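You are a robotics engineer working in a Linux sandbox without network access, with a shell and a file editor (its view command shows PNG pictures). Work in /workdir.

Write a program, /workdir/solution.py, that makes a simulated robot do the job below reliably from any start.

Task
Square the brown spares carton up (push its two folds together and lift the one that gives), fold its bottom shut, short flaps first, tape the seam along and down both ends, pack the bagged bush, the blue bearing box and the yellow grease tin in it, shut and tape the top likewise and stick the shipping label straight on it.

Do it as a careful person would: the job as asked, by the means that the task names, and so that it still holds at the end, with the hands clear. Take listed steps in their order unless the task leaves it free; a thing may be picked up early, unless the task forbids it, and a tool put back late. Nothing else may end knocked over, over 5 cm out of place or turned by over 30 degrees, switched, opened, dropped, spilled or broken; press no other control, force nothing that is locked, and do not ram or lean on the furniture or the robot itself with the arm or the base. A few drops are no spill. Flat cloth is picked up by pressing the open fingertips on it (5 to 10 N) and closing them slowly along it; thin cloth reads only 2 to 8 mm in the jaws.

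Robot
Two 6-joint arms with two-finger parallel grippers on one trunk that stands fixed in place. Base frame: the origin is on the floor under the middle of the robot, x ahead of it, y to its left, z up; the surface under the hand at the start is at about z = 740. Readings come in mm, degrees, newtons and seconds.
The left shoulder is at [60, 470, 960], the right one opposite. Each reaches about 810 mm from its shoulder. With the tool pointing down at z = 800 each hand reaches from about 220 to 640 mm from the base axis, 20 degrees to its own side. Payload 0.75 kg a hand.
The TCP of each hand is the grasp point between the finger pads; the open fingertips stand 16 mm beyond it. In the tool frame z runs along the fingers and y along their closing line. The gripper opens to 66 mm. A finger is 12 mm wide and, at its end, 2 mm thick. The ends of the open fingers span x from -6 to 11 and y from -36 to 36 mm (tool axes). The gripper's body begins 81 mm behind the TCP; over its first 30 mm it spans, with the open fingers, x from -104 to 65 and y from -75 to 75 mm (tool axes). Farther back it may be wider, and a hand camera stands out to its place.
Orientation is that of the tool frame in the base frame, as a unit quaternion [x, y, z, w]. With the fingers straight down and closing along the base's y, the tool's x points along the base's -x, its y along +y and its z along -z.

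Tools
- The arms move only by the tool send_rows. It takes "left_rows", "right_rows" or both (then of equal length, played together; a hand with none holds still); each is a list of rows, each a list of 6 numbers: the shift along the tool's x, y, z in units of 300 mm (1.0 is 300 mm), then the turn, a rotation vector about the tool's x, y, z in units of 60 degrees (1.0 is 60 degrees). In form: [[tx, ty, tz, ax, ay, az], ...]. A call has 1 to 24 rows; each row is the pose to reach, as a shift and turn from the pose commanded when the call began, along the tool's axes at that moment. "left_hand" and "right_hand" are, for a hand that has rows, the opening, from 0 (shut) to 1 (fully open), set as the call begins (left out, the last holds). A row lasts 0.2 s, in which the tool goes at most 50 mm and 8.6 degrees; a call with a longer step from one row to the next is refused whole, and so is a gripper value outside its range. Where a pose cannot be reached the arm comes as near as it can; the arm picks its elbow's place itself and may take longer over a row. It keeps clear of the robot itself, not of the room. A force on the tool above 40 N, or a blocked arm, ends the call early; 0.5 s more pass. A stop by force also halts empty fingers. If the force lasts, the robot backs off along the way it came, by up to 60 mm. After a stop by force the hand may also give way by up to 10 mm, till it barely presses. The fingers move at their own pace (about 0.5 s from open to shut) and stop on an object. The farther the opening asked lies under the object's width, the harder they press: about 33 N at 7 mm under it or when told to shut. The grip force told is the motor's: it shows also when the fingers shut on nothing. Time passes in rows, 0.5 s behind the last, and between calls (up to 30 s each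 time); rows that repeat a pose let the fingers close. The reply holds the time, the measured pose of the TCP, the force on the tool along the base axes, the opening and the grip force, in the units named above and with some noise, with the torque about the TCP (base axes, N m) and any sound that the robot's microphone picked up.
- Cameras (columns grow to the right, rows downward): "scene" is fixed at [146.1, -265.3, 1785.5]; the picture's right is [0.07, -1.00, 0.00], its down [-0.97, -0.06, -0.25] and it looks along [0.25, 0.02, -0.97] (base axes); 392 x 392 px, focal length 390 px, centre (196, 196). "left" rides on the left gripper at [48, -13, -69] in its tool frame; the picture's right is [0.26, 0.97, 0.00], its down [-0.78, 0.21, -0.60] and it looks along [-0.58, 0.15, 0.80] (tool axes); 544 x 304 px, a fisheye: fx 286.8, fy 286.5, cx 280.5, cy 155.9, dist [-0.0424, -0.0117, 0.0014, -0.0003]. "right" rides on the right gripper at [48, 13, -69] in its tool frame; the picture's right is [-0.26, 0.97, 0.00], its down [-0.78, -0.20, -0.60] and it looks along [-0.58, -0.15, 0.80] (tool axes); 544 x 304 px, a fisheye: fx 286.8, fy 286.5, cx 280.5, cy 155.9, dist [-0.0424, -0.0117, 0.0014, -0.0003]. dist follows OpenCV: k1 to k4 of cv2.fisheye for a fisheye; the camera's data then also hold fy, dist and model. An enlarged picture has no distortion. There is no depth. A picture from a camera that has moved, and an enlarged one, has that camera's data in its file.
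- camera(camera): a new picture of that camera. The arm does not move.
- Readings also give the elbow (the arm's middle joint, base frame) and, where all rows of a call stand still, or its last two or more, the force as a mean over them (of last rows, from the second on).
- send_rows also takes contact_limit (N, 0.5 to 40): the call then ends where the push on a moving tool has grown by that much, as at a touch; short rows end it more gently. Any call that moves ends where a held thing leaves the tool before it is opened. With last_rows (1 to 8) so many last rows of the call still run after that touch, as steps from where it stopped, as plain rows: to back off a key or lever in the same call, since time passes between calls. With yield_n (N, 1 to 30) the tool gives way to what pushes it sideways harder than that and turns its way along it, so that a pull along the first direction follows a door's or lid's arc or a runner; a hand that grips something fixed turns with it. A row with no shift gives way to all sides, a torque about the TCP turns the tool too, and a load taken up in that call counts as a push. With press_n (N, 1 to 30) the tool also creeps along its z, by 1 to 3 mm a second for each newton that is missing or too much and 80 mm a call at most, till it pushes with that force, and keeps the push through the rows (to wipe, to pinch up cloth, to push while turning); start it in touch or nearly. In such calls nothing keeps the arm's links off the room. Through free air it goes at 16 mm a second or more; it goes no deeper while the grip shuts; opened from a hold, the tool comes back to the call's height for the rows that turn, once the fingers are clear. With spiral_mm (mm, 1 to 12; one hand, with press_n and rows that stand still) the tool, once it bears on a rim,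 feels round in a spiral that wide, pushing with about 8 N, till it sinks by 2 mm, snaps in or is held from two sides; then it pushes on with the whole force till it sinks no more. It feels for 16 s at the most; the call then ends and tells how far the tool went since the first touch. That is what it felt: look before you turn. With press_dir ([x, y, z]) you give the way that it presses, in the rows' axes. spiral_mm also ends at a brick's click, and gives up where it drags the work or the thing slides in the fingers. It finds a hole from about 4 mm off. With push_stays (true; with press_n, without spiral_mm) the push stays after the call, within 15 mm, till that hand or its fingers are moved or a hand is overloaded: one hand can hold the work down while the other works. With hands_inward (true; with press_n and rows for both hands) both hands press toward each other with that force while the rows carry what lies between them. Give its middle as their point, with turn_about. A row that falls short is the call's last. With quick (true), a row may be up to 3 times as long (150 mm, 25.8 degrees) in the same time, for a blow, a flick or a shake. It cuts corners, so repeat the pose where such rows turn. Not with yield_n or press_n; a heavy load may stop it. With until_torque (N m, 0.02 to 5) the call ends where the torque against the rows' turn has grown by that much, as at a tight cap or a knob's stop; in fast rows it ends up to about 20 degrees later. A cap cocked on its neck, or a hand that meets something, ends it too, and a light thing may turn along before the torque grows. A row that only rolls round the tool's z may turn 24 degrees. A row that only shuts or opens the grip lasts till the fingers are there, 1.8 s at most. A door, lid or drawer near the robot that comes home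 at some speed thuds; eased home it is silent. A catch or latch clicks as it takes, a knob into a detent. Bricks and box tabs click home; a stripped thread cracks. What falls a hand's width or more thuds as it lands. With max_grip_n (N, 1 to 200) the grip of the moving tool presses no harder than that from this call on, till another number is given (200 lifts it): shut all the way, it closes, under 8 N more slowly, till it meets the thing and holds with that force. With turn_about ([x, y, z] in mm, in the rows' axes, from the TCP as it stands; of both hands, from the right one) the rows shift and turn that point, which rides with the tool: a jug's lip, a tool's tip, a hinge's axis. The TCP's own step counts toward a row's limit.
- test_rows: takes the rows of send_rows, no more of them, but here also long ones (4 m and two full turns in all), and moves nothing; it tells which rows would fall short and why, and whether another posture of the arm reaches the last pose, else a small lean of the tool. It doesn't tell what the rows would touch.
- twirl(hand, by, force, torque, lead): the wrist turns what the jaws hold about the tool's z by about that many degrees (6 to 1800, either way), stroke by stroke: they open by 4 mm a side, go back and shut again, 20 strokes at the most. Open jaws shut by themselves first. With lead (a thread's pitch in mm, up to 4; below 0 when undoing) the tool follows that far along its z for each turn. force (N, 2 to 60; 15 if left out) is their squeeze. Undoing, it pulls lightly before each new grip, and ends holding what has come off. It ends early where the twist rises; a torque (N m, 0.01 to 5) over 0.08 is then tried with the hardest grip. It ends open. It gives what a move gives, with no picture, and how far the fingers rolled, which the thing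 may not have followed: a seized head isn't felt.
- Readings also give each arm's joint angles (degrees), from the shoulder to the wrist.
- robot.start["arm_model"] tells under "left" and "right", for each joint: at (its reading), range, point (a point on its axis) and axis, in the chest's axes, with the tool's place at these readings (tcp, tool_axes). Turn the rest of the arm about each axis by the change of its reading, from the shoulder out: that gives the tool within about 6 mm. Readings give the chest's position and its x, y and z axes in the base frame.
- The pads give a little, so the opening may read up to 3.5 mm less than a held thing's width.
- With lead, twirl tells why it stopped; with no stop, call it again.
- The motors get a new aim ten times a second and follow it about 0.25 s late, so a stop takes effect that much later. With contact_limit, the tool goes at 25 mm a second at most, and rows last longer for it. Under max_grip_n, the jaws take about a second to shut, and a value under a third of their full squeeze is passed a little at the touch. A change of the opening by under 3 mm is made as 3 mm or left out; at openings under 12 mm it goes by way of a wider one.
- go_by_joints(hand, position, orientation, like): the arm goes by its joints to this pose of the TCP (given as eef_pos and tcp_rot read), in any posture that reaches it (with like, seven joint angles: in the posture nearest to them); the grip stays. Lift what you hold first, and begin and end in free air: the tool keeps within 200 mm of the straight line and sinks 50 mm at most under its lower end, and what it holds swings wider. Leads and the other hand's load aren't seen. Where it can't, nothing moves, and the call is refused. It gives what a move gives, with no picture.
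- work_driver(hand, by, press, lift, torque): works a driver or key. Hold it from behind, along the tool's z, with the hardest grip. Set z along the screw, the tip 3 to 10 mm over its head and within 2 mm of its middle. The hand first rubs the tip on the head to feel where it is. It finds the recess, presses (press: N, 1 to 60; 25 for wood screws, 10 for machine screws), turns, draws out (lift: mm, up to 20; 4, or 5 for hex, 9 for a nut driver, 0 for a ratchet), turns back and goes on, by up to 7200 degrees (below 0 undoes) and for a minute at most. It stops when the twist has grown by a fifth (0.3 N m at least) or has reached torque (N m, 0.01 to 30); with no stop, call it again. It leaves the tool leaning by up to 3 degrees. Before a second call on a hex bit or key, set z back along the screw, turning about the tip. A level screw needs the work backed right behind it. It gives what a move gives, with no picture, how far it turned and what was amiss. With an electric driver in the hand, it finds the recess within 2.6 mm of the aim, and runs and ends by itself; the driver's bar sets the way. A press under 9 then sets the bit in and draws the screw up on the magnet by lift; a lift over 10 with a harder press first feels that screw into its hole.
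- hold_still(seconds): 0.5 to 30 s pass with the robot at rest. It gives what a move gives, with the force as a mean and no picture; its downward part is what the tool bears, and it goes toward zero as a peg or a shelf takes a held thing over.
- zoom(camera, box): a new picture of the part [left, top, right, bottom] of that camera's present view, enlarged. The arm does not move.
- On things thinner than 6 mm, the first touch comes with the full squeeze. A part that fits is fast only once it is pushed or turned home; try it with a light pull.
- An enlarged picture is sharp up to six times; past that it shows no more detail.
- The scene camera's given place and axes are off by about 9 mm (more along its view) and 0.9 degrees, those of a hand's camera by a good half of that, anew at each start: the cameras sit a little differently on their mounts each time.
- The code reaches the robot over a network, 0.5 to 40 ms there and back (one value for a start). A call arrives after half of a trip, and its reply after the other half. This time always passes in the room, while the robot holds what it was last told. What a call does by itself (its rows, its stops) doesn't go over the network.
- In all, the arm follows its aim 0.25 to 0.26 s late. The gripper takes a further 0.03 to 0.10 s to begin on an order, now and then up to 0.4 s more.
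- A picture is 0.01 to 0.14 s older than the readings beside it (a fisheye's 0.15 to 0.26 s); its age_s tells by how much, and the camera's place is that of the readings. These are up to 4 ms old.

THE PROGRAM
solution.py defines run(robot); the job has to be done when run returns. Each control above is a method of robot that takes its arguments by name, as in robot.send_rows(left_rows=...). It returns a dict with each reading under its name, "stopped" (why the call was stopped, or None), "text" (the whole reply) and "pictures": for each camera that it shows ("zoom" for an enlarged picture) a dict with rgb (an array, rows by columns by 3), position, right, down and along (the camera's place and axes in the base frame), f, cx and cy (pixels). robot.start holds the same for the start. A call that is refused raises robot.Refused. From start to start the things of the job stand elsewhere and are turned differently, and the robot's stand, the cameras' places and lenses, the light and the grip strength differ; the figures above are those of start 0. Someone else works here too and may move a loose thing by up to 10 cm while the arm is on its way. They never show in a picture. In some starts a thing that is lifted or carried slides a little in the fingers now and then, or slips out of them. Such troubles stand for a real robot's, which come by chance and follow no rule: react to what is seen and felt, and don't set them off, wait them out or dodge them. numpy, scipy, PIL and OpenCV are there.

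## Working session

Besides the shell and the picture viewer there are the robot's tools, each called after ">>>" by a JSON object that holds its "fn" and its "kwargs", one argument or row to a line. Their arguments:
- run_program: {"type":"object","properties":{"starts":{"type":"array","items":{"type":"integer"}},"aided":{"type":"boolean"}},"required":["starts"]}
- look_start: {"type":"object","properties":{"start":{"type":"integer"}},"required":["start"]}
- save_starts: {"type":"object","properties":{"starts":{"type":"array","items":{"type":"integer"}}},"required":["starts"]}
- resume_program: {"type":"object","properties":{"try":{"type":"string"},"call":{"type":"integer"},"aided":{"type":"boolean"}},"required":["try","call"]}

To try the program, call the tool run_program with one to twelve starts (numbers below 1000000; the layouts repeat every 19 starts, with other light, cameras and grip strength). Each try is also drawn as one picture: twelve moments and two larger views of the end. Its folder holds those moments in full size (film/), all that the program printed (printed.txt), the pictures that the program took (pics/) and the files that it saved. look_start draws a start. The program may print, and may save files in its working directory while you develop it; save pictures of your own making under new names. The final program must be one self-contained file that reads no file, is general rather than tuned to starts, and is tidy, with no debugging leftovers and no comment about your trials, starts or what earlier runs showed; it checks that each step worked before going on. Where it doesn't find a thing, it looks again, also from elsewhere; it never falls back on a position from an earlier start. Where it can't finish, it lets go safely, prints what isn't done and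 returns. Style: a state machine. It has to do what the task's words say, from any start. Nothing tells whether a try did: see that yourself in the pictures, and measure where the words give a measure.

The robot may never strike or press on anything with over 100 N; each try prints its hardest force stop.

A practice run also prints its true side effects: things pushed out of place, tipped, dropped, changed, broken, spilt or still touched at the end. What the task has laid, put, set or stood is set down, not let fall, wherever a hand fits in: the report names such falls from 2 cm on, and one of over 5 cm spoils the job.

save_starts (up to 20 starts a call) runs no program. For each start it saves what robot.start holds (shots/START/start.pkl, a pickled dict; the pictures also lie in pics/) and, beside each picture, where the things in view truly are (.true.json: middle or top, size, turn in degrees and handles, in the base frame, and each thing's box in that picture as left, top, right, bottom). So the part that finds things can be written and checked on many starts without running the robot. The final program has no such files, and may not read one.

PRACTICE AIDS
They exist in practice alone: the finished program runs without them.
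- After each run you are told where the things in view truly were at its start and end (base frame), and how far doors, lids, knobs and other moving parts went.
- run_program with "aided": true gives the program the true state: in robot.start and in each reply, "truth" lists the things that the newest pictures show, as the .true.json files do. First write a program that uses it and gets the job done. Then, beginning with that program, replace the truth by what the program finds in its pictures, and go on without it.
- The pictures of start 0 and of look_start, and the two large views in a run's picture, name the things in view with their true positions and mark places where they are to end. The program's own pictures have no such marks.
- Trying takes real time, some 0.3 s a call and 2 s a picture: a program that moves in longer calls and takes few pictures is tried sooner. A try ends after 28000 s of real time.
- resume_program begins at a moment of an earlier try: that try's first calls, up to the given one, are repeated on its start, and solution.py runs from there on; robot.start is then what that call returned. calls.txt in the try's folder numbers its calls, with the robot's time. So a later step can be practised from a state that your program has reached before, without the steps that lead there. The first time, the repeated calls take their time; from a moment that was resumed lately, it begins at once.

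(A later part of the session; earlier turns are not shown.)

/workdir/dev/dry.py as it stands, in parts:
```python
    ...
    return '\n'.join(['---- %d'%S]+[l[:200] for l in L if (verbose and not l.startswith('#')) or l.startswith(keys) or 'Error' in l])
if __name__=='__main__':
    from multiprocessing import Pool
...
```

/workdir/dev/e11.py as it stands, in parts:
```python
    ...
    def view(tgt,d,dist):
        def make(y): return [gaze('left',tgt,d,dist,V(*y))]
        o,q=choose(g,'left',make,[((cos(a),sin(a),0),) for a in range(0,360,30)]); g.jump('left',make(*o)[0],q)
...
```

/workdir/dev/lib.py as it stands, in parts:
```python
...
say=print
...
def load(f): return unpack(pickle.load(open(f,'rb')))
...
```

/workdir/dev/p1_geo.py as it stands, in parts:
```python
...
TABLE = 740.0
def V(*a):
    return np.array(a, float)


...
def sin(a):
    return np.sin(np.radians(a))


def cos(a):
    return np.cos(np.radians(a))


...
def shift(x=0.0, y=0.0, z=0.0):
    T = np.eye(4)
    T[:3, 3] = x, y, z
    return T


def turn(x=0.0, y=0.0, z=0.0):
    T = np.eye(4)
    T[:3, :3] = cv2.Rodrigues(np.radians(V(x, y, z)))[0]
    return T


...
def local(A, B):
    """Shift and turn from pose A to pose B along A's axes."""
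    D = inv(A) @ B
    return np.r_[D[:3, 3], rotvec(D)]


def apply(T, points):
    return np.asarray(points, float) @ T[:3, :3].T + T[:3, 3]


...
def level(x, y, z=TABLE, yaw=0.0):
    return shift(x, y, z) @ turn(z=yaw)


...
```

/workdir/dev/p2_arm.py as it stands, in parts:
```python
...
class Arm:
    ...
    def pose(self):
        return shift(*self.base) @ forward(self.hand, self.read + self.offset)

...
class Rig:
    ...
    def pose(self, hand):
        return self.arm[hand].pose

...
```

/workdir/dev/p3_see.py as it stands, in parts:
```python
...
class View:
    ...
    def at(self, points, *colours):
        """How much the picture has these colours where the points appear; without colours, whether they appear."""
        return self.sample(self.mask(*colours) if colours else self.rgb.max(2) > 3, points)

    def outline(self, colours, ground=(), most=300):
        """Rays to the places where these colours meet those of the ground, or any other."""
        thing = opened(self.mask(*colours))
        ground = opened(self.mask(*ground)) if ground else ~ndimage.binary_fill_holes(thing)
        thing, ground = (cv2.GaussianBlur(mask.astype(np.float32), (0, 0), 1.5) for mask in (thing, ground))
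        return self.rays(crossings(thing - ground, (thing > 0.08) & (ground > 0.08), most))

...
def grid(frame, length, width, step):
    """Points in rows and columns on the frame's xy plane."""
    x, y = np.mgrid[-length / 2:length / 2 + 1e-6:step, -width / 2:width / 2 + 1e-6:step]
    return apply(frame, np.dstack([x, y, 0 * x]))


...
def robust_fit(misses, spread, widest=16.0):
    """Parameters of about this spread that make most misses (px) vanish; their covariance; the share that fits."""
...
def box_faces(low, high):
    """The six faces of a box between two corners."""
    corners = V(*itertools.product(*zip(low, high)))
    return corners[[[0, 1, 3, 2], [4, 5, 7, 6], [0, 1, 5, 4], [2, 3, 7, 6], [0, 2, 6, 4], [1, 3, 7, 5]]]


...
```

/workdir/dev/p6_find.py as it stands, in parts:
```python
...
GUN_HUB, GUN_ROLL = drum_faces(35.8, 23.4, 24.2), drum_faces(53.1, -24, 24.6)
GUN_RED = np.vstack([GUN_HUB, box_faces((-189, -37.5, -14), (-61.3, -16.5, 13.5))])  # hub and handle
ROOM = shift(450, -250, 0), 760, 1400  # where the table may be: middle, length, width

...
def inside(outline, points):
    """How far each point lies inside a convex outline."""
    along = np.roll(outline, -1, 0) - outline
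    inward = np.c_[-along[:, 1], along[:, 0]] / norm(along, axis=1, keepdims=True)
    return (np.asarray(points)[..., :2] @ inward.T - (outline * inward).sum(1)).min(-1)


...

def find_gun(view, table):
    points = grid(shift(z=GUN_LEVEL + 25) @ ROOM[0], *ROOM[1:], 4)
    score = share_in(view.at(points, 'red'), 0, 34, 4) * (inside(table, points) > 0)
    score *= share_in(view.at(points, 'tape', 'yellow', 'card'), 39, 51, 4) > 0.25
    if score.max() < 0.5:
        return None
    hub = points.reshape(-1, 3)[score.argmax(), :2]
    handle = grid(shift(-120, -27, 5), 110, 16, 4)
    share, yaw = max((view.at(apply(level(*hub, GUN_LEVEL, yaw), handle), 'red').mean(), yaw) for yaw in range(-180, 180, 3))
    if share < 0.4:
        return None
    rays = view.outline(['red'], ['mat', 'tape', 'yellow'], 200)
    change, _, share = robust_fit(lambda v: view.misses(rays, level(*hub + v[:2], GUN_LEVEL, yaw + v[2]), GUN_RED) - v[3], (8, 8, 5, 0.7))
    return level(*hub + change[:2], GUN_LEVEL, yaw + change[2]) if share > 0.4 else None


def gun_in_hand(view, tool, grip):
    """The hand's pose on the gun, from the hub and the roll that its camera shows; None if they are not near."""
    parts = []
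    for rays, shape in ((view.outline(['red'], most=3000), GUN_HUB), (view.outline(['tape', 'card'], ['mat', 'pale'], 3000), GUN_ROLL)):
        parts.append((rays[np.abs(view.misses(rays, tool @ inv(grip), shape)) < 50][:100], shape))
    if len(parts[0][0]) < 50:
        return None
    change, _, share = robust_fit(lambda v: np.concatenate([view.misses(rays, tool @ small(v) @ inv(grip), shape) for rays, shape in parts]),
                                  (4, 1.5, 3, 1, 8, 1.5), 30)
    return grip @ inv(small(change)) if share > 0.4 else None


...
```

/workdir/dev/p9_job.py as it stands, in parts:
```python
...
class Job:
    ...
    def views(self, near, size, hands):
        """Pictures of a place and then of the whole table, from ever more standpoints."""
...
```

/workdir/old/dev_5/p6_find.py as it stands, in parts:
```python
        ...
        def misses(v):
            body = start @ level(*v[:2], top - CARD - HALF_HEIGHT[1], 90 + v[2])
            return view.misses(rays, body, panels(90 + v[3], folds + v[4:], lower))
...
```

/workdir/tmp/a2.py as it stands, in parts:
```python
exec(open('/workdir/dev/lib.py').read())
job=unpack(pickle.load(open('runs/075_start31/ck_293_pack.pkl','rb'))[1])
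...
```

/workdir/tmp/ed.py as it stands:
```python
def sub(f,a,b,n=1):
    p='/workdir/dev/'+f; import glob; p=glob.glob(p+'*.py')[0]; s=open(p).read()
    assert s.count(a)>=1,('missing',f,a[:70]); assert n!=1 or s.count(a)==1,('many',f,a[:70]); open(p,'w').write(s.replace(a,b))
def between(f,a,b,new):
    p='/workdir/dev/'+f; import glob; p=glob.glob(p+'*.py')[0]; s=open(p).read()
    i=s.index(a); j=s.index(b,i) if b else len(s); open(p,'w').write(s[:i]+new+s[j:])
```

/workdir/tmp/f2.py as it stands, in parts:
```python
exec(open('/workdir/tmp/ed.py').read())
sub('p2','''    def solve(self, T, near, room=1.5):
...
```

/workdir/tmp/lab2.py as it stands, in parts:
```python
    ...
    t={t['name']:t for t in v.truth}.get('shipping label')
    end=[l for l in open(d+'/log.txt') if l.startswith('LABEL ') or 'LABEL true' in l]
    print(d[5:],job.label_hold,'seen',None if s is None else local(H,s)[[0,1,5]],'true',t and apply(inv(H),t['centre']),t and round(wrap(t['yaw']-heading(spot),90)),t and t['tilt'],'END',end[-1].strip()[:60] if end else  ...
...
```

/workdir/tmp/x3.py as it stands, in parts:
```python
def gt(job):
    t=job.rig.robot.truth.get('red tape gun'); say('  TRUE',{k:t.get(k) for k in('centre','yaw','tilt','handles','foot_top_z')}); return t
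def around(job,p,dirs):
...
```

View /workdir/tmp/a.png

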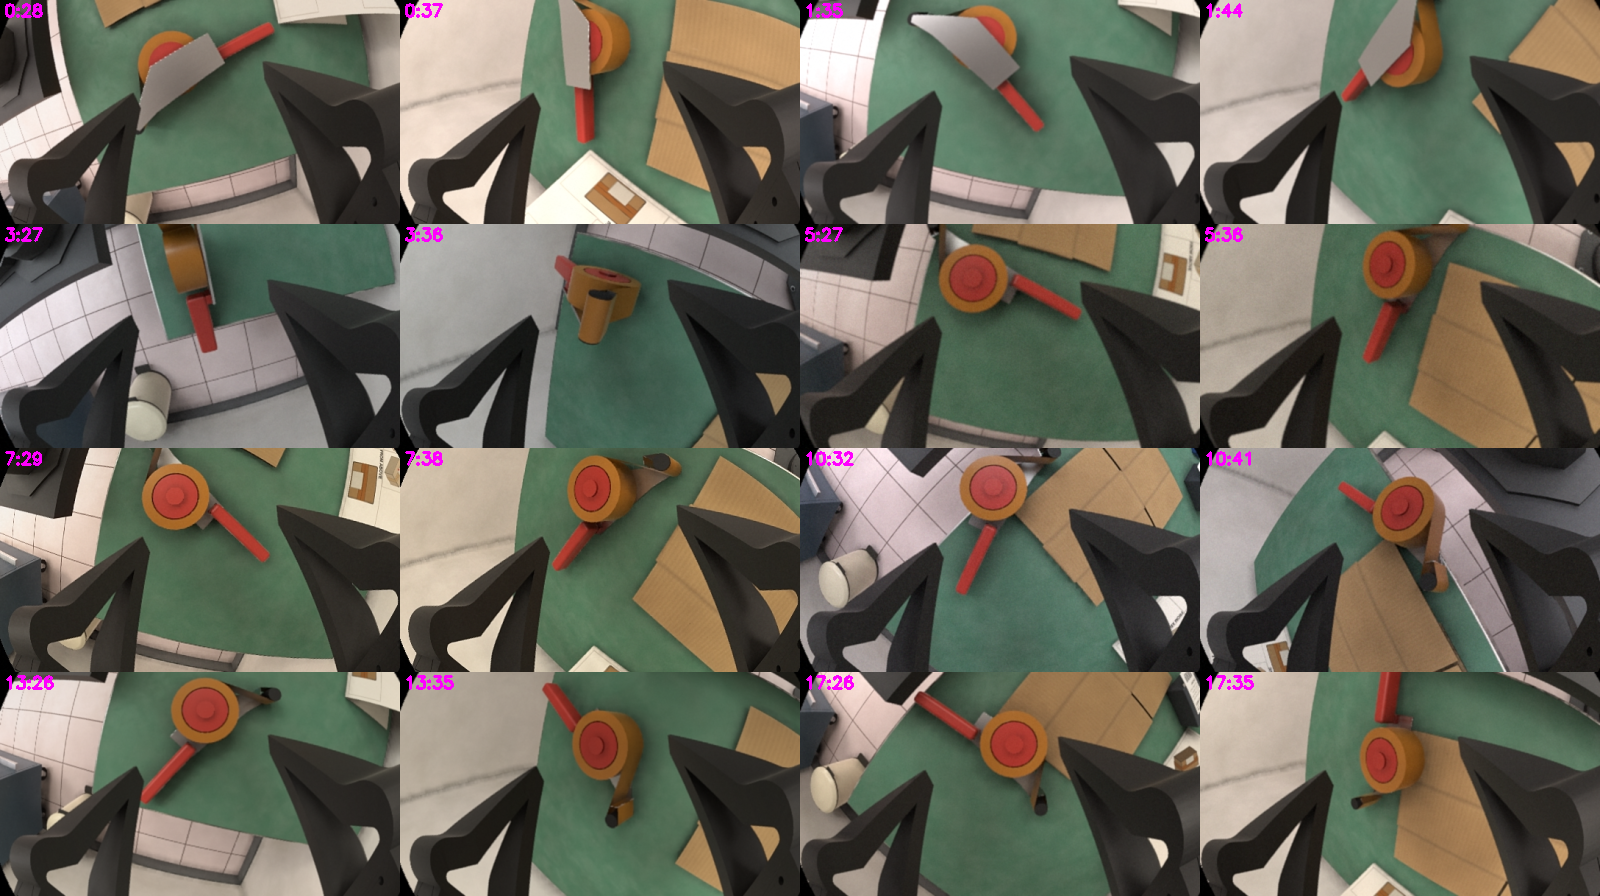

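```bash
cd /workdir && cat > tmp/f3.py <<'E'
exec(open('/workdir/tmp/ed.py').read())
sub('p6','''ROOM = shift(450''','''GUN_HANDLE = V(-125, -27, 0)
# how the gun may lie: as it should, on its back, and on either edge
GUN_RESTS = [shift(z=z) @ turn(y=-pitch) @ turn(x=roll) for z, pitch, roll in ((29, 0, 0), (29.4, 3.8, 180), (53, 21.2, -90), (59.4, 6.7, 90))]
ROOM = shift(450''')
between('p6','def find_gun(','def gun_in_hand','''def find_gun(view, table):
    """The gun's pose, in the rest that fits the outlines of its red parts and its roll best; None if none fits."""
    outlines = (view.outline(['red'], ['mat', 'tape', 'yellow'], 200), GUN_RED), (view.outline(['tape'], ['mat'], 60), GUN_ROLL)
    marks = V(*[GUN_HANDLE + x * X for x in range(-56, 57, 16)], *[V(cos(a), sin(a), 0) * 44 for a in range(30, 151, 30)])
    best = 0.4, None
    for rest in GUN_RESTS:
        handle = apply(rest, GUN_HANDLE)
        seat, spots = shift(*-handle[:2]) @ rest, grid(shift(z=TABLE) @ ROOM[0], *ROOM[1:], 6).reshape(-1, 3)
        spots = spots[(view.at(spots + handle[2] * Z, 'red') > 0.5) & (inside(table, spots) > -120)]
        if len(spots) < 10:
            continue
        points = spots[:, None, None] + V(*(apply(turn(z=yaw) @ seat, marks) for yaw in range(0, 360, 5)))
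        score = view.at(points[:, :, :8], 'red').sum(2) + view.at(points[:, :, 8:], 'tape', 'yellow', 'red').sum(2)
        spot, yaw = np.unravel_index(score.argmax(), score.shape)
        start = level(*spots[spot], 5 * yaw)
        change, _, share = robust_fit(lambda v: np.concatenate([view.misses(rays, start @ level(*v[:2], 0, v[2]) @ seat, shape) - v[3]
                                                                for rays, shape in outlines]), (10, 10, 6, 0.7))
        say('      rest %.1f %.2f' % (score.max(), share))  # DEV
        if score.max() > 7 and share > best[0]:
            best = share, start @ level(*change[:2], 0, change[2]) @ seat
    return best[1]


''')
E
cp dev/p6_find.py tmp/p6_old.py; python3 tmp/f3.py; cat > tmp/a3.py <<'E'
exec(open('/workdir/dev/lib.py').read())
ns=dict(globals()); exec(open('/workdir/tmp/p6_old.py').read(),ns); old=ns['find_gun']
table=V([200,-900],[900,-900],[900,300],[200,300])
def one(f):
    global say
    v=load(f); t={t['name']:t for t in getattr(v,'truth',[])}.get('red tape gun')
    if not t: return None
    L=[]; say=lambda s: L.append(s.split('rest')[1])
    t0=time.time(); G=find_gun(v,table); dt=time.time()-t0
    e='' 
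    if G is not None:
        e='up %2.0f c %s h %s'%(G[2,2]+2*round(G[2,1]),apply(G,V(-38,-10,0))-t['centre'],apply(G,V(-131.4,-27,0))-t['handles'][0])
    return '%s tilt %3d |%s| %s %.1fs'%(f[5:-4].replace('_start',':'),t['tilt'],' ;'.join(L),e,dt)
if __name__=='__main__':
    from multiprocessing import Pool
    fs=[]
    for r in sorted(glob.glob('runs/081_*')): fs+=['%s/v%03dr.pkl'%(r,int(l.split()[1])) for l in open(r+'/log.txt') if l.startswith('view')][:4:1]
    fs+=['runs/073_start16/v524r.pkl']+sorted(glob.glob('runs/075_start37/v5[01]*r.pkl'))[:3]+sorted(glob.glob('runs/075_start36/v8[2-9]*r.pkl'))[:3]
    with Pool(2) as p:
        for r in p.map(one,fs):
            if r: print(r)
E
python3 tmp/a3.py
```

```text
081:0/v028r tilt 176 | 7.0 0.48 ; 12.0 0.67 ; 8.0 0.22 ; 8.0 0.32| up -1 c [ 0.5  8.5 -0.1] h [-0.   6.6 -0.3] 0.8s
081:0/v031r tilt 176 | 8.0 0.18 ; 12.0 0.59 ; 9.4 0.37 ; 9.3 0.37| up -1 c [22.  10.3 -0.1] h [21.4 10.3 -0.3] 0.8s
081:0/v034r tilt 176 | 9.0 0.57 ; 9.2 0.46 ; 12.0 0.46 ; 9.6 0.36| up  1 c [4.4 8.9 2. ] h [4.4 1.  8. ] 0.8s
081:0/v037r tilt 176 | 10.0 0.59 ; 12.0 0.65 ; 13.0 0.38 ; 9.7 0.30| up -1 c [ 3.9  3.5 -0.1] h [ 3.2  4.  -0.3] 0.7s
081:1/v035r tilt 176 | 7.0 0.65 ; 12.0 0.75 ; 8.0 0.26 ; 7.7 0.38| up -1 c [ 3.   4.7 -0.1] h [ 0.9  2.7 -0.3] 0.8s
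081:1/v038r tilt 176 | 6.7 0.71 ; 11.9 0.38 ; 8.3 0.48 ; 9.0 0.47| up -2 c [33.3 24.7 21.6] h [18.1 14.   9.7] 0.9s
081:1/v041r tilt 176 | 11.0 0.45 ; 10.6 0.76 ; 11.6 0.21 ; 11.6 0.76| up  2 c [ -3.  -17.4  18. ] h [ 7.   2.3 -3.7] 0.7s
081:1/v044r tilt 176 | 7.4 0.28 ; 11.1 0.44 ; 13.0 0.11 ; 9.7 0.17| up -1 c [ 3.3  1.3 -0.1] h [ 2.5  0.6 -0.3] 0.7s
081:10/v032r tilt   0 | 13.0 0.92 ; 9.0 0.18 ; 13.0 0.54 ; 13.0 0.29| up  1 c [-3.7 -4.7  0. ] h [-5.3 -5.5  0. ] 0.8s
081:10/v035r tilt   0 | 13.0 0.93 ; 12.1 0.70 ; 13.0 0.17 ; 13.0 0.30| up  1 c [-4.4 -4.3  0. ] h [-6.1 -5.2  0. ] 0.9s
081:10/v038r tilt   0 | 12.7 0.92 ; 12.0 0.58 ; 13.0 0.22 ; 12.0 0.33| up  1 c [-4.2 -3.9  0. ] h [-6.  -4.9  0. ] 1.1s
081:10/v041r tilt   0 | 13.0 0.93 ; 9.5 0.11 ; 13.0 0.17 ; 13.0 0.23| up  1 c [-2.5 -4.3  0. ] h [-3.5 -4.8  0. ] 1.0s
081:13/v026r tilt   0 | 13.0 0.95 ; 9.2 0.57 ; 13.0 0.27 ; 13.0 0.21| up  1 c [-0.2  2.8  0. ] h [-0.7  3.6  0. ] 0.9s
081:13/v029r tilt   0 | 13.0 0.98 ; 12.0 0.48 ; 13.0 0.46 ; 13.0 0.25| up  1 c [1.1 2.  0. ] h [0.3 2.9 0. ] 0.8s
081:13/v032r tilt   0 | 13.0 0.87 ; 10.0 0.28 ; 13.0 0.32 ; 12.6 0.17| up  1 c [2.2 6.1 0. ] h [2.  6.8 0. ] 0.9s
081:13/v035r tilt   0 | 13.0 0.90 ; 13.0 0.40 ; 13.0 0.17 ; 12.0 0.13| up  1 c [-2.2  1.   0. ] h [-2.8  1.8  0. ] 1.0s
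081:17/v026r tilt   3 | 13.0 0.97 ; 9.6 0.51 ; 13.0 0.44 ; 13.0 0.28| up  1 c [ 2.6  1.  -2. ] h [1.8 2.1 0. ] 0.9s
081:17/v029r tilt   3 | 13.0 0.86 ; 10.0 0.68 ; 13.0 0.25 ; 13.0 0.29| up  1 c [ 3.   1.3 -2. ] h [2.4 2.  0. ] 0.8s
081:17/v032r tilt   3 | 13.0 0.86 ; 12.0 0.17 ; 13.0 0.28 ; 13.0 0.13| up  1 c [ 2.8  2.4 -2. ] h [2.8 1.3 0. ] 1.0s
081:17/v035r tilt   3 | 11.0 0.95 ; 12.0 0.41 ; 12.0 0.43 ; 12.0 0.43| up  1 c [ 4.   0.8 -2. ] h [2.4 4.4 0. ] 1.0s
081:3/v027r tilt  90 | 11.5 0.20 ; 10.8 0.22 ; 13.0 0.91 ; 12.0 0.93| up  2 c [ 3.3 14.7  0. ] h [ 0.7 15.9 -1.7] 0.7s
081:3/v030r tilt  90 | 13.0 0.34 ; 12.0 0.37 ; 13.0 0.85 ; 12.6 0.26| up -2 c [-2.5 -0.4  3.6] h [-7.2 -1.6 11.7] 0.7s
081:3/v033r tilt  90 | 13.0 0.33 ; 12.0 0.22 ; 13.0 0.54 ; 13.0 0.28| up -2 c [6.1 4.8 3.6] h [ 0.3  3.8 11.7] 0.6s
081:3/v036r tilt  90 | 8.5 0.47 ; 8.9 0.52 ; 10.9 0.55 ; 9.9 0.38| up -2 c [13.7  1.1  3.6] h [-1.9  1.1 11.7] 0.4s
081:5/v027r tilt   0 | 13.0 0.91 ; 9.2 0.12 ; 13.0 0.19 ; 12.6 0.12| up  1 c [5.6 0.8 0. ] h [5.5 0.2 0. ] 0.8s
081:5/v030r tilt   0 | 13.0 0.94 ; 9.2 0.09 ; 13.0 0.21 ; 13.0 0.22| up  1 c [5.2 1.2 0. ] h [5.2 0.7 0. ] 0.9s
081:5/v033r tilt   0 | 13.0 0.91 ; 13.0 0.33 ; 13.0 0.34 ; 12.2 0.31| up  1 c [6.  1.2 0. ] h [ 5.9 -0.8  0. ] 1.0s
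081:5/v036r tilt   0 | 13.0 0.93 ; 11.5 0.15 ; 13.0 0.27 ; 13.0 0.25| up  1 c [7.7 1.3 0. ] h [7.7 1.  0. ] 1.1s
081:7/v029r tilt   0 | 13.0 0.96 ; 9.0 0.15 ; 13.0 0.32 ; 13.0 0.19| up  1 c [ 4.2 -1.2  0. ] h [ 4.5 -1.5  0. ] 0.9s
081:7/v032r tilt   0 | 13.0 0.93 ; 10.0 0.59 ; 13.0 0.22 ; 13.0 0.21| up  1 c [ 4.5 -1.5  0. ] h [ 4.6 -2.3  0. ] 0.8s
081:7/v035r tilt   0 | 13.0 0.91 ; 13.0 0.51 ; 13.0 0.35 ; 13.0 0.22| up  1 c [4.8 0.2 0. ] h [ 4.9 -0.4  0. ] 1.0s
081:7/v038r tilt   0 | 13.0 0.93 ; 11.0 0.23 ; 13.0 0.16 ; 13.0 0.30| up  1 c [ 4.5 -2.2  0. ] h [ 4.9 -2.   0. ] 1.0s
073:16/v524r tilt  90 ||  0.1s
075:37/v515r tilt  90 | 8.4 0.50 ; 7.5 0.56 ; 10.7 0.45 ; 8.3 0.50| up -1 c [  4.8 -29.6 -22.1] h [  8.5 -11.2 -11.3] 0.4s
075:37/v518r tilt  90 | 10.0 0.61 ; 9.0 0.63 ; 11.0 0.88 ; 11.0 0.88| up -2 c [ 0.4  1.7 -0.4] h [ 0.8  2.  -1.3] 0.7s
075:36/v824r tilt  90 ||  0.1s
075:36/v835r tilt  90 | 10.0 0.38 ; 10.3 0.34 ; 13.0 0.89 ; 11.5 0.26| up -2 c [ 4.   0.1 -0.4] h [ 3.8  0.2 -1.3] 0.8s
```

```bash
cd /workdir && cat > tmp/f4.py <<'E'
exec(open('/workdir/tmp/ed.py').read())
between('p6','def find_gun(','def gun_in_hand','''def find_gun(views, table):
    """The gun's pose, in the rest that fits the outlines of its red parts and of its roll best; None if none fits."""
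    marks = V(*[GUN_HANDLE + x * X for x in range(-56, 57, 16)], *[V(cos(a), sin(a), 0) * 44 for a in range(30, 151, 30)])
    outlines = [(view, view.outline(['red'], ['mat', 'tape', 'yellow'], 160), view.outline(['tape'], ['mat'], 50)) for view in views]

    def misses(pose):
        return np.concatenate([np.r_[view.misses(red, pose, GUN_RED[apply(inv(pose), view.pose[:3, 3])[2] > 0]), view.misses(roll, pose, GUN_ROLL)]
                               for view, red, roll in outlines])

    best = 1.25, None
    for rest in GUN_RESTS:
        handle = apply(rest, GUN_HANDLE)
        seat, spots = shift(*-handle[:2]) @ rest, grid(shift(z=TABLE) @ ROOM[0], *ROOM[1:], 6).reshape(-1, 3)
        spots = spots[(views[-1].at(spots + handle[2] * Z, 'red') > 0.5) & (inside(table, spots) > -120)]
        if len(spots) > 10:
            points = spots[:, None, None] + V(*(apply(turn(z=yaw) @ seat, marks) for yaw in range(0, 360, 5)))
            score = np.mean([np.dstack([view.at(points[:, :, :8], 'red'), view.at(points[:, :, 8:], 'tape', 'yellow', 'red')]) for view in views], (0, 3))
            spot, yaw = np.unravel_index(score.argmax(), score.shape)
            start = level(*spots[spot], 5 * yaw)
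            change, _, share = robust_fit(lambda v: misses(start @ level(*v[:2], 0, v[2]) @ seat) - v[3], (10, 10, 6, 0.7))
            say('      rest %.2f %.2f' % (score.max(), share))  # DEV
            if score.max() + share > best[0]:
                best = score.max() + share, start @ level(*change[:2], 0, change[2]) @ seat
    return best[1]


''')
sub('p6','''GUN_RED = np.vstack([GUN_HUB, box_faces((-189, -37.5, -14), (-61.3, -16.5, 13.5))])  # hub and handle
''','''# the handle and the hub's face, as seen from above and from below
GUN_RED = {above: np.vstack([hub, box_faces((-189, -37.5, -14), (-61.3, -16.5, 13.5))]) for above, hub in ((True, GUN_HUB), (False, -GUN_HUB))}
''')
E
python3 tmp/f4.py; cat > tmp/a3.py <<'E'
exec(open('/workdir/dev/lib.py').read())
table=V([200,-900],[900,-900],[900,300],[200,300])
def one(fs):
    global say
    vs=[load(f) for f in fs]; t={t['name']:t for v in vs for t in getattr(v,'truth',[])}.get('red tape gun')
    if not t: return None
    L=[]; say=lambda s: L.append(s.split('rest')[1])
    t0=time.time(); G=find_gun(vs,table); dt=time.time()-t0
    e='' 
    if G is not None:
        e='up %2.0f h %s'%(G[2,2]+2*round(G[2,1]),apply(G,V(-131.4,-27,0))-t['handles'][0])
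    return '%s%s t%3d |%s| %s'%(fs[0][5:-4].replace('_start',':'),'+'*(len(fs)-1),t['tilt'],' ;'.join(L),e)
if __name__=='__main__':
    from multiprocessing import Pool
    fs=[]
    for r in (0,1,3,10):
        r='runs/081_start%d'%r
        a=['%s/v%03dr.pkl'%(r,int(l.split()[1])) for l in open(r+'/log.txt') if l.startswith('view')]
        fs+=[[x] for x in a]+[[a[0],a[2]],[a[1],a[2],a[3]],[a[0],a[2],a[3]]]
    fs+=[['runs/075_start37/v515r.pkl','runs/075_start37/v518r.pkl'],['runs/075_start37/v515r.pkl']]
    with Pool(2) as p:
        for r in p.map(one,fs):
            if r: print(r)
E
python3 tmp/a3.py
```

```text
081:0/v028r t176 | 0.54 0.50 ; 0.92 0.95 ; 0.62 0.19 ; 0.62 0.15| up -1 h [ 2.9  6.4 -0.3]
081:0/v031r t176 | 0.62 0.19 ; 0.92 0.94 ; 0.72 0.35 ; 0.72 0.41| up -1 h [ 5.1  5.9 -0.3]
081:0/v034r t176 | 0.69 0.58 ; 0.71 0.82 ; 0.92 0.55 ; 0.73 0.35| up -1 h [ 4.1  7.  -0.3]
081:0/v037r t176 | 0.77 0.59 ; 0.92 0.78 ; 1.00 0.38 ; 0.75 0.29| up -1 h [ 3.7  3.4 -0.3]
081:0/v028r+ t176 | 0.54 0.22 ; 0.78 0.74 ; 0.73 0.32 ; 0.58 0.28| up -1 h [ 2.9  6.5 -0.3]
081:0/v031r++ t176 | 0.54 0.03 ; 0.77 0.61 ; 0.69 0.21 ; 0.59 0.18| up -1 h [ 4.8  5.3 -0.3]
081:0/v028r++ t176 | 0.54 0.21 ; 0.79 0.63 ; 0.66 0.26 ; 0.56 0.17| up -1 h [ 2.9  6.2 -0.3]
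081:1/v035r t176 | 0.54 0.63 ; 0.92 0.98 ; 0.62 0.24 ; 0.59 0.22| up -1 h [ 3.4  0.3 -0.3]
081:1/v038r t176 | 0.52 0.71 ; 0.92 1.00 ; 0.64 0.45 ; 0.69 0.48| up -1 h [ 3.2  0.6 -0.3]
081:1/v041r t176 | 0.85 0.43 ; 0.81 0.93 ; 0.89 0.10 ; 0.89 0.64| up -1 h [ 2.2  1.6 -0.3]
081:1/v044r t176 | 0.57 0.28 ; 0.86 0.75 ; 1.00 0.37 ; 0.75 0.19| up -1 h [ 3.3  0.1 -0.3]
081:1/v035r+ t176 | 0.61 0.46 ; 0.79 0.90 ; 0.73 0.17 ; 0.69 0.21| up -1 h [ 3.3  0.8 -0.3]
081:1/v038r++ t176 | 0.53 0.43 ; 0.76 0.86 ; 0.64 0.23 ; 0.62 0.17| up -1 h [ 3.1  0.7 -0.3]
081:1/v035r++ t176 | 0.54 0.42 ; 0.79 0.83 ; 0.65 0.16 ; 0.62 0.19| up -1 h [ 3.3  0.8 -0.3]
081:3/v027r t 90 | 0.88 0.11 ; 0.83 0.23 ; 1.00 0.91 ; 0.92 0.93| up -2 h [ 0.1 10.5 11.7]
081:3/v030r t 90 | 1.00 0.34 ; 0.92 0.30 ; 1.00 0.85 ; 0.97 0.70| up -2 h [-7.2 -1.6 11.7]
081:3/v033r t 90 | 1.00 0.33 ; 0.92 0.17 ; 1.00 0.54 ; 1.00 0.64| up  2 h [ 1.7  7.4 -1.7]
081:3/v036r t 90 | 0.65 0.47 ; 0.68 0.57 ; 0.84 0.68 ; 0.76 0.66| up -2 h [-1.5  1.5 11.7]
081:3/v027r+ t 90 | 0.91 0.23 ; 0.80 0.18 ; 1.00 0.66 ; 0.96 0.38| up -2 h [-1.1  8.8 11.7]
081:3/v030r++ t 90 | 0.82 0.32 ; 0.81 0.31 ; 0.92 0.64 ; 0.89 0.46| up -2 h [-4.  -1.  11.7]
081:3/v027r++ t 90 | 0.78 0.17 ; 0.72 0.32 ; 0.94 0.56 ; 0.88 0.40| up -2 h [-1.1  2.9 11.7]
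081:10/v032r t  0 | 1.00 0.90 ; 0.69 0.14 ; 1.00 0.54 ; 1.00 0.54| up  1 h [-5.3 -5.5  0. ]
081:10/v035r t  0 | 1.00 0.93 ; 0.93 0.86 ; 1.00 0.15 ; 1.00 0.12| up  1 h [-6.2 -5.3  0. ]
081:10/v038r t  0 | 0.98 0.90 ; 0.92 0.26 ; 1.00 0.27 ; 0.92 0.69| up  1 h [-6.  -4.9  0. ]
081:10/v041r t  0 | 1.00 0.92 ; 0.73 0.13 ; 1.00 0.21 ; 1.00 0.20| up  1 h [-3.5 -4.8  0. ]
081:10/v032r+ t  0 | 0.88 0.90 ; 0.77 0.30 ; 0.93 0.42 ; 0.92 0.38| up  1 h [-5.4 -5.7  0. ]
081:10/v035r++ t  0 | 0.94 0.85 ; 0.78 0.57 ; 1.00 0.17 ; 0.85 0.29| up  1 h [-5.8 -5.3  0. ]
081:10/v032r++ t  0 | 0.90 0.87 ; 0.71 0.46 ; 0.95 0.28 ; 0.87 0.31| up  1 h [-5.2 -5.7  0. ]
075:37/v515r+ t 90 | 0.65 0.17 ; 0.54 0.14 ; 0.81 0.68 ; 0.69 0.72| up -2 h [ 1.3  2.2 -1.3]
075:37/v515r t 90 | 0.65 0.56 ; 0.57 0.65 ; 0.83 0.63 ; 0.64 0.48| up -2 h [ 4.3 -0.7 -1.3]
```

```bash
cd /workdir && cat > tmp/f5.py <<'E'
exec(open('/workdir/tmp/ed.py').read())
between('p6','def find_gun(','def gun_in_hand','''def find_gun(view, table):
    """The gun's pose, in the rest that fits its colours and their outlines best; None if none fits."""
    marks = V(*[GUN_HANDLE + x * X for x in range(-56, 57, 16)], *[V(cos(a), sin(a), 0) * 44 for a in range(30, 151, 30)])
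    red, roll = view.outline(['red'], ['mat', 'tape', 'yellow'], 200), view.outline(['tape'], ['mat'], 50)

    def misses(pose):
        return np.r_[view.misses(red, pose, GUN_RED[apply(inv(pose), view.pose[:3, 3])[2] > 0]), view.misses(roll, pose, GUN_ROLL)]

    best = 1.35, None
    for rest in GUN_RESTS:
        handle = apply(rest, GUN_HANDLE)
        seat, spots = shift(*-handle[:2]) @ rest, grid(shift(z=TABLE) @ ROOM[0], *ROOM[1:], 6).reshape(-1, 3)
        spots = spots[(view.at(spots + handle[2] * Z, 'red') > 0.5) & (inside(table, spots) > -120)]
        if len(spots) > 10:
            points = spots[:, None, None] + V(*(apply(turn(z=yaw) @ seat, marks) for yaw in range(0, 360, 5)))
            score = np.dstack([view.at(points[:, :, :8], 'red'), view.at(points[:, :, 8:], 'tape', 'yellow', 'red')]).mean(2)
            spot, yaw = np.unravel_index(score.argmax(), score.shape)
            start = level(*spots[spot], 5 * yaw)
            change, _, share = robust_fit(lambda v: misses(start @ level(*v[:2], 0, v[2]) @ seat) - v[3], (10, 10, 6, 0.7))
            say('      rest %.2f %.2f' % (score.max(), share))  # DEV
            if score.max() + share > best[0]:
                best = score.max() + share, start @ level(*change[:2], 0, change[2]) @ seat
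    return best[1]


''')
E
python3 tmp/f5.py; cat > tmp/a3.py <<'E'
exec(open('/workdir/dev/lib.py').read())
ns=dict(globals()); exec(open('/workdir/tmp/p6_old.py').read(),ns); old=ns['find_gun']
table=V([150,-900],[900,-900],[900,300],[150,300])
def one(f):
    global say
    v=load(f); t={t['name']:t for t in getattr(v,'truth',[])}.get('red tape gun')
    if not t or t['tilt']>3 or t['centre'][2]>772: return None
    T=level(*t['centre'],t['yaw'])@shift(38,10)
    if norm(v.pose[:3,3]-T[:3,3])>450: return None
    L=[]; say=lambda s: L.append(s.split('rest')[1])
    out=[]
    for fn in (old,find_gun):
        G=fn(v,table); out.append(np.full(4,np.nan) if G is None else np.r_[local(T@shift(-72,-27),G@shift(-72,-27))[[0,1,5]],G[2,2]])
    return f,np.r_[out[0],out[1]],L
if __name__=='__main__':
    from multiprocessing import Pool
    fs=sorted(glob.glob('runs/07[35]_*/v*r.pkl'))
    with Pool(2) as p: R=[r for r in p.map(one,fs,8) if r]
    A=np.array([r[1] for r in R]); ok=~np.isnan(A).any(1)&(A[:,7]>0.9)&(np.abs(A[:,2])<10)
    print(len(A),'old found',(~np.isnan(A[:,0])).sum(),'new found',(~np.isnan(A[:,4])).sum(),'rms',np.sqrt((A[ok]**2).mean(0)),'mean',A[ok].mean(0),'diff',(A[ok,4:]-A[ok,:4]).std(0))
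    for r,a in zip(R,A):
        if (not np.isnan(a[4]) and (a[7]<0.9 or np.abs(a[4:7]).max()>9)) or (np.isnan(a[4]) and not np.isnan(a[0])): print(r[0],a,r[2])
E
timeout 570 python3 tmp/a3.py
```

```text
258 old found 109 new found 137 rms [9.6 6.9 1.4 1.  9.2 6.9 1.5 1. ] mean [-0.7 -0.  -0.1  1.  -0.5 -0.1 -0.2  1. ] diff [1.7 0.2 0.3 0. ]
runs/073_start11/v047r.pkl [  nan   nan   nan   nan  21.2 -10.1  -1.9   1. ] [' 0.96 0.78', ' 0.85 0.69', ' 0.85 0.65', ' 0.92 0.22']
runs/073_start11/v050r.pkl [  nan   nan   nan   nan  75.8 -25.4  -2.6  -1. ] [' 0.61 0.51', ' 0.62 0.83', ' 0.69 0.44', ' 0.92 0.39']
runs/073_start12/v005r.pkl [  nan   nan   nan   nan -44.9  -4.2   1.    1. ] [' 0.85 0.76', ' 0.77 0.22', ' 1.00 0.46', ' 0.98 0.58']
runs/073_start12/v049r.pkl [  nan   nan   nan   nan  87.3  17.6 -16.5   0. ] [' 0.31 1.00', ' 0.35 1.00', ' 0.46 1.00', ' 0.54 0.57']
runs/073_start12/v062r.pkl [ nan  nan  nan  nan -1.4 -4.3  5.3  0. ] [' 0.69 0.22', ' 0.69 0.27', ' 1.00 0.28', ' 1.00 0.62']
runs/073_start15/v047r.pkl [  nan   nan   nan   nan -86.  -58.1  -5.9  -1. ] [' 0.58 0.69', ' 0.62 0.87', ' 0.62 0.54', ' 0.75 0.67']
runs/073_start16/v049r.pkl [-12.2 -21.6  -1.4   1.  -12.3 -21.9  -1.6   1. ] [' 1.00 0.80', ' 1.00 0.56', ' 1.00 0.28', ' 1.00 0.12']
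runs/073_start16/v056r.pkl [-33.6  -4.3  -0.6   1.  -17.   -6.3  -1.9   1. ] [' 0.92 0.83', ' 0.99 0.31', ' 1.00 0.25', ' 0.92 0.12']
runs/073_start17/v047r.pkl [ 60.2 -36.5   6.8   1.   60.  -36.4   6.9   1. ] [' 1.00 0.81', ' 0.88 0.53', ' 0.92 0.46', ' 0.97 0.35']
runs/073_start2/v005r.pkl [ -0.4 -13.2  -1.3   1.   -0.4 -13.2  -1.4   1. ] [' 1.00 0.85', ' 0.76 0.65', ' 1.00 0.32', ' 1.00 0.26']
runs/073_start4/v069r.pkl [-10.2  -1.9  -0.2   1.  -10.2  -2.   -0.3   1. ] [' 1.00 0.92', ' 0.77 0.66', ' 1.00 0.34', ' 1.00 0.36']
runs/073_start4/v181r.pkl [-9.9 -1.8 -0.2  1.  -9.9 -1.8 -0.2  1. ] [' 1.00 0.91', ' 0.77 0.65', ' 1.00 0.30', ' 1.00 0.19']
runs/073_start4/v462r.pkl [-10.8  -1.3  -1.    1.  -10.8  -1.3  -1.    1. ] [' 1.00 0.92', ' 0.80 0.64', ' 1.00 0.34', ' 1.00 0.22']
runs/073_start4/v553r.pkl [-10.   -2.2  -0.4   1.  -10.   -2.2  -0.4   1. ] [' 1.00 0.90', ' 0.83 0.64', ' 1.00 0.32', ' 1.00 0.20']
runs/073_start4/v648r.pkl [-10.3  -1.6  -0.7   1.  -10.3  -1.6  -0.8   1. ] [' 1.00 0.89', ' 0.77 0.61', ' 1.00 0.36', ' 1.00 0.18']
runs/073_start6/v054r.pkl [ 1.4 23.8 -3.3  1.   1.5 24.  -3.5  1. ] [' 0.84 0.91', ' 0.77 0.66', ' 0.99 0.13', ' 0.86 0.09']
runs/073_start8/v039r.pkl [32.7 27.8  5.1  1.  30.  41.1 -5.6 -1. ] [' 0.80 0.31', ' 0.77 0.70', ' 0.77 0.57', ' 0.92 0.53']
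runs/073_start8/v051r.pkl [ nan  nan  nan  nan 36.4 27.3  7.6  0. ] [' 0.54 0.85', ' 0.60 0.85', ' 0.76 0.95', ' 0.69 0.18']
runs/075_start21/v005r.pkl [ -1.5 -12.9  -1.2   1.    2.6 -14.1  -3.7   1. ] [' 0.99 0.53', ' 0.69 0.51', ' 1.00 0.30', ' 1.00 0.28']
runs/075_start21/v068r.pkl [-3.4  0.2 -0.5  1.  -6.  14.9 -5.7 -1. ] [' 0.82 0.74', ' 0.81 0.76', ' 0.85 0.48', ' 0.85 0.20']
runs/075_start29/v012r.pkl [-11.8  -3.   -8.6   1.  -11.3  -2.8  -8.4   1. ] [' 1.00 0.95', ' 1.00 0.57', ' 1.00 0.40', ' 1.00 0.30']
runs/075_start31/v005r.pkl [-46.3   4.4   1.1   1.  -37.7   2.1   6.3   0. ] [' 0.77 0.72', ' 0.77 0.26', ' 1.00 0.29', ' 1.00 0.49']
runs/075_start31/v051r.pkl [ 13.8 -40.9   0.4   1.   14.4 -40.7   0.6   1. ] [' 1.00 0.67', ' 1.00 0.52', ' 1.00 0.16', ' 1.00 0.37']
runs/075_start31/v061r.pkl [-13.5   0.9   0.2   1.  -10.6  -0.9   6.1   0. ] [' 0.72 0.24', ' 0.77 0.27', ' 1.00 0.32', ' 1.00 0.62']
runs/075_start31/v068r.pkl [-9.6  1.3  0.   1.  -9.7  1.2 -0.   1. ] [' 1.00 0.94', ' 0.74 0.72', ' 1.00 0.21', ' 1.00 0.17']
runs/075_start31/v077r.pkl [-9.6  1.5  0.   1.  -9.6  1.4 -0.1  1. ] [' 1.00 0.96', ' 0.77 0.73', ' 1.00 0.18', ' 1.00 0.15']
runs/075_start31/v180r.pkl [-9.3 -4.   0.2  1.  -9.4 -4.1  0.2  1. ] [' 1.00 0.98', ' 1.00 0.74', ' 1.00 0.20', ' 1.00 0.13']
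runs/075_start36/v047r.pkl [ 49.7 -12.9   7.    1.   49.5 -12.9   7.1   1. ] [' 1.00 0.88', ' 0.85 0.63', ' 0.92 0.36', ' 0.99 0.12']
```

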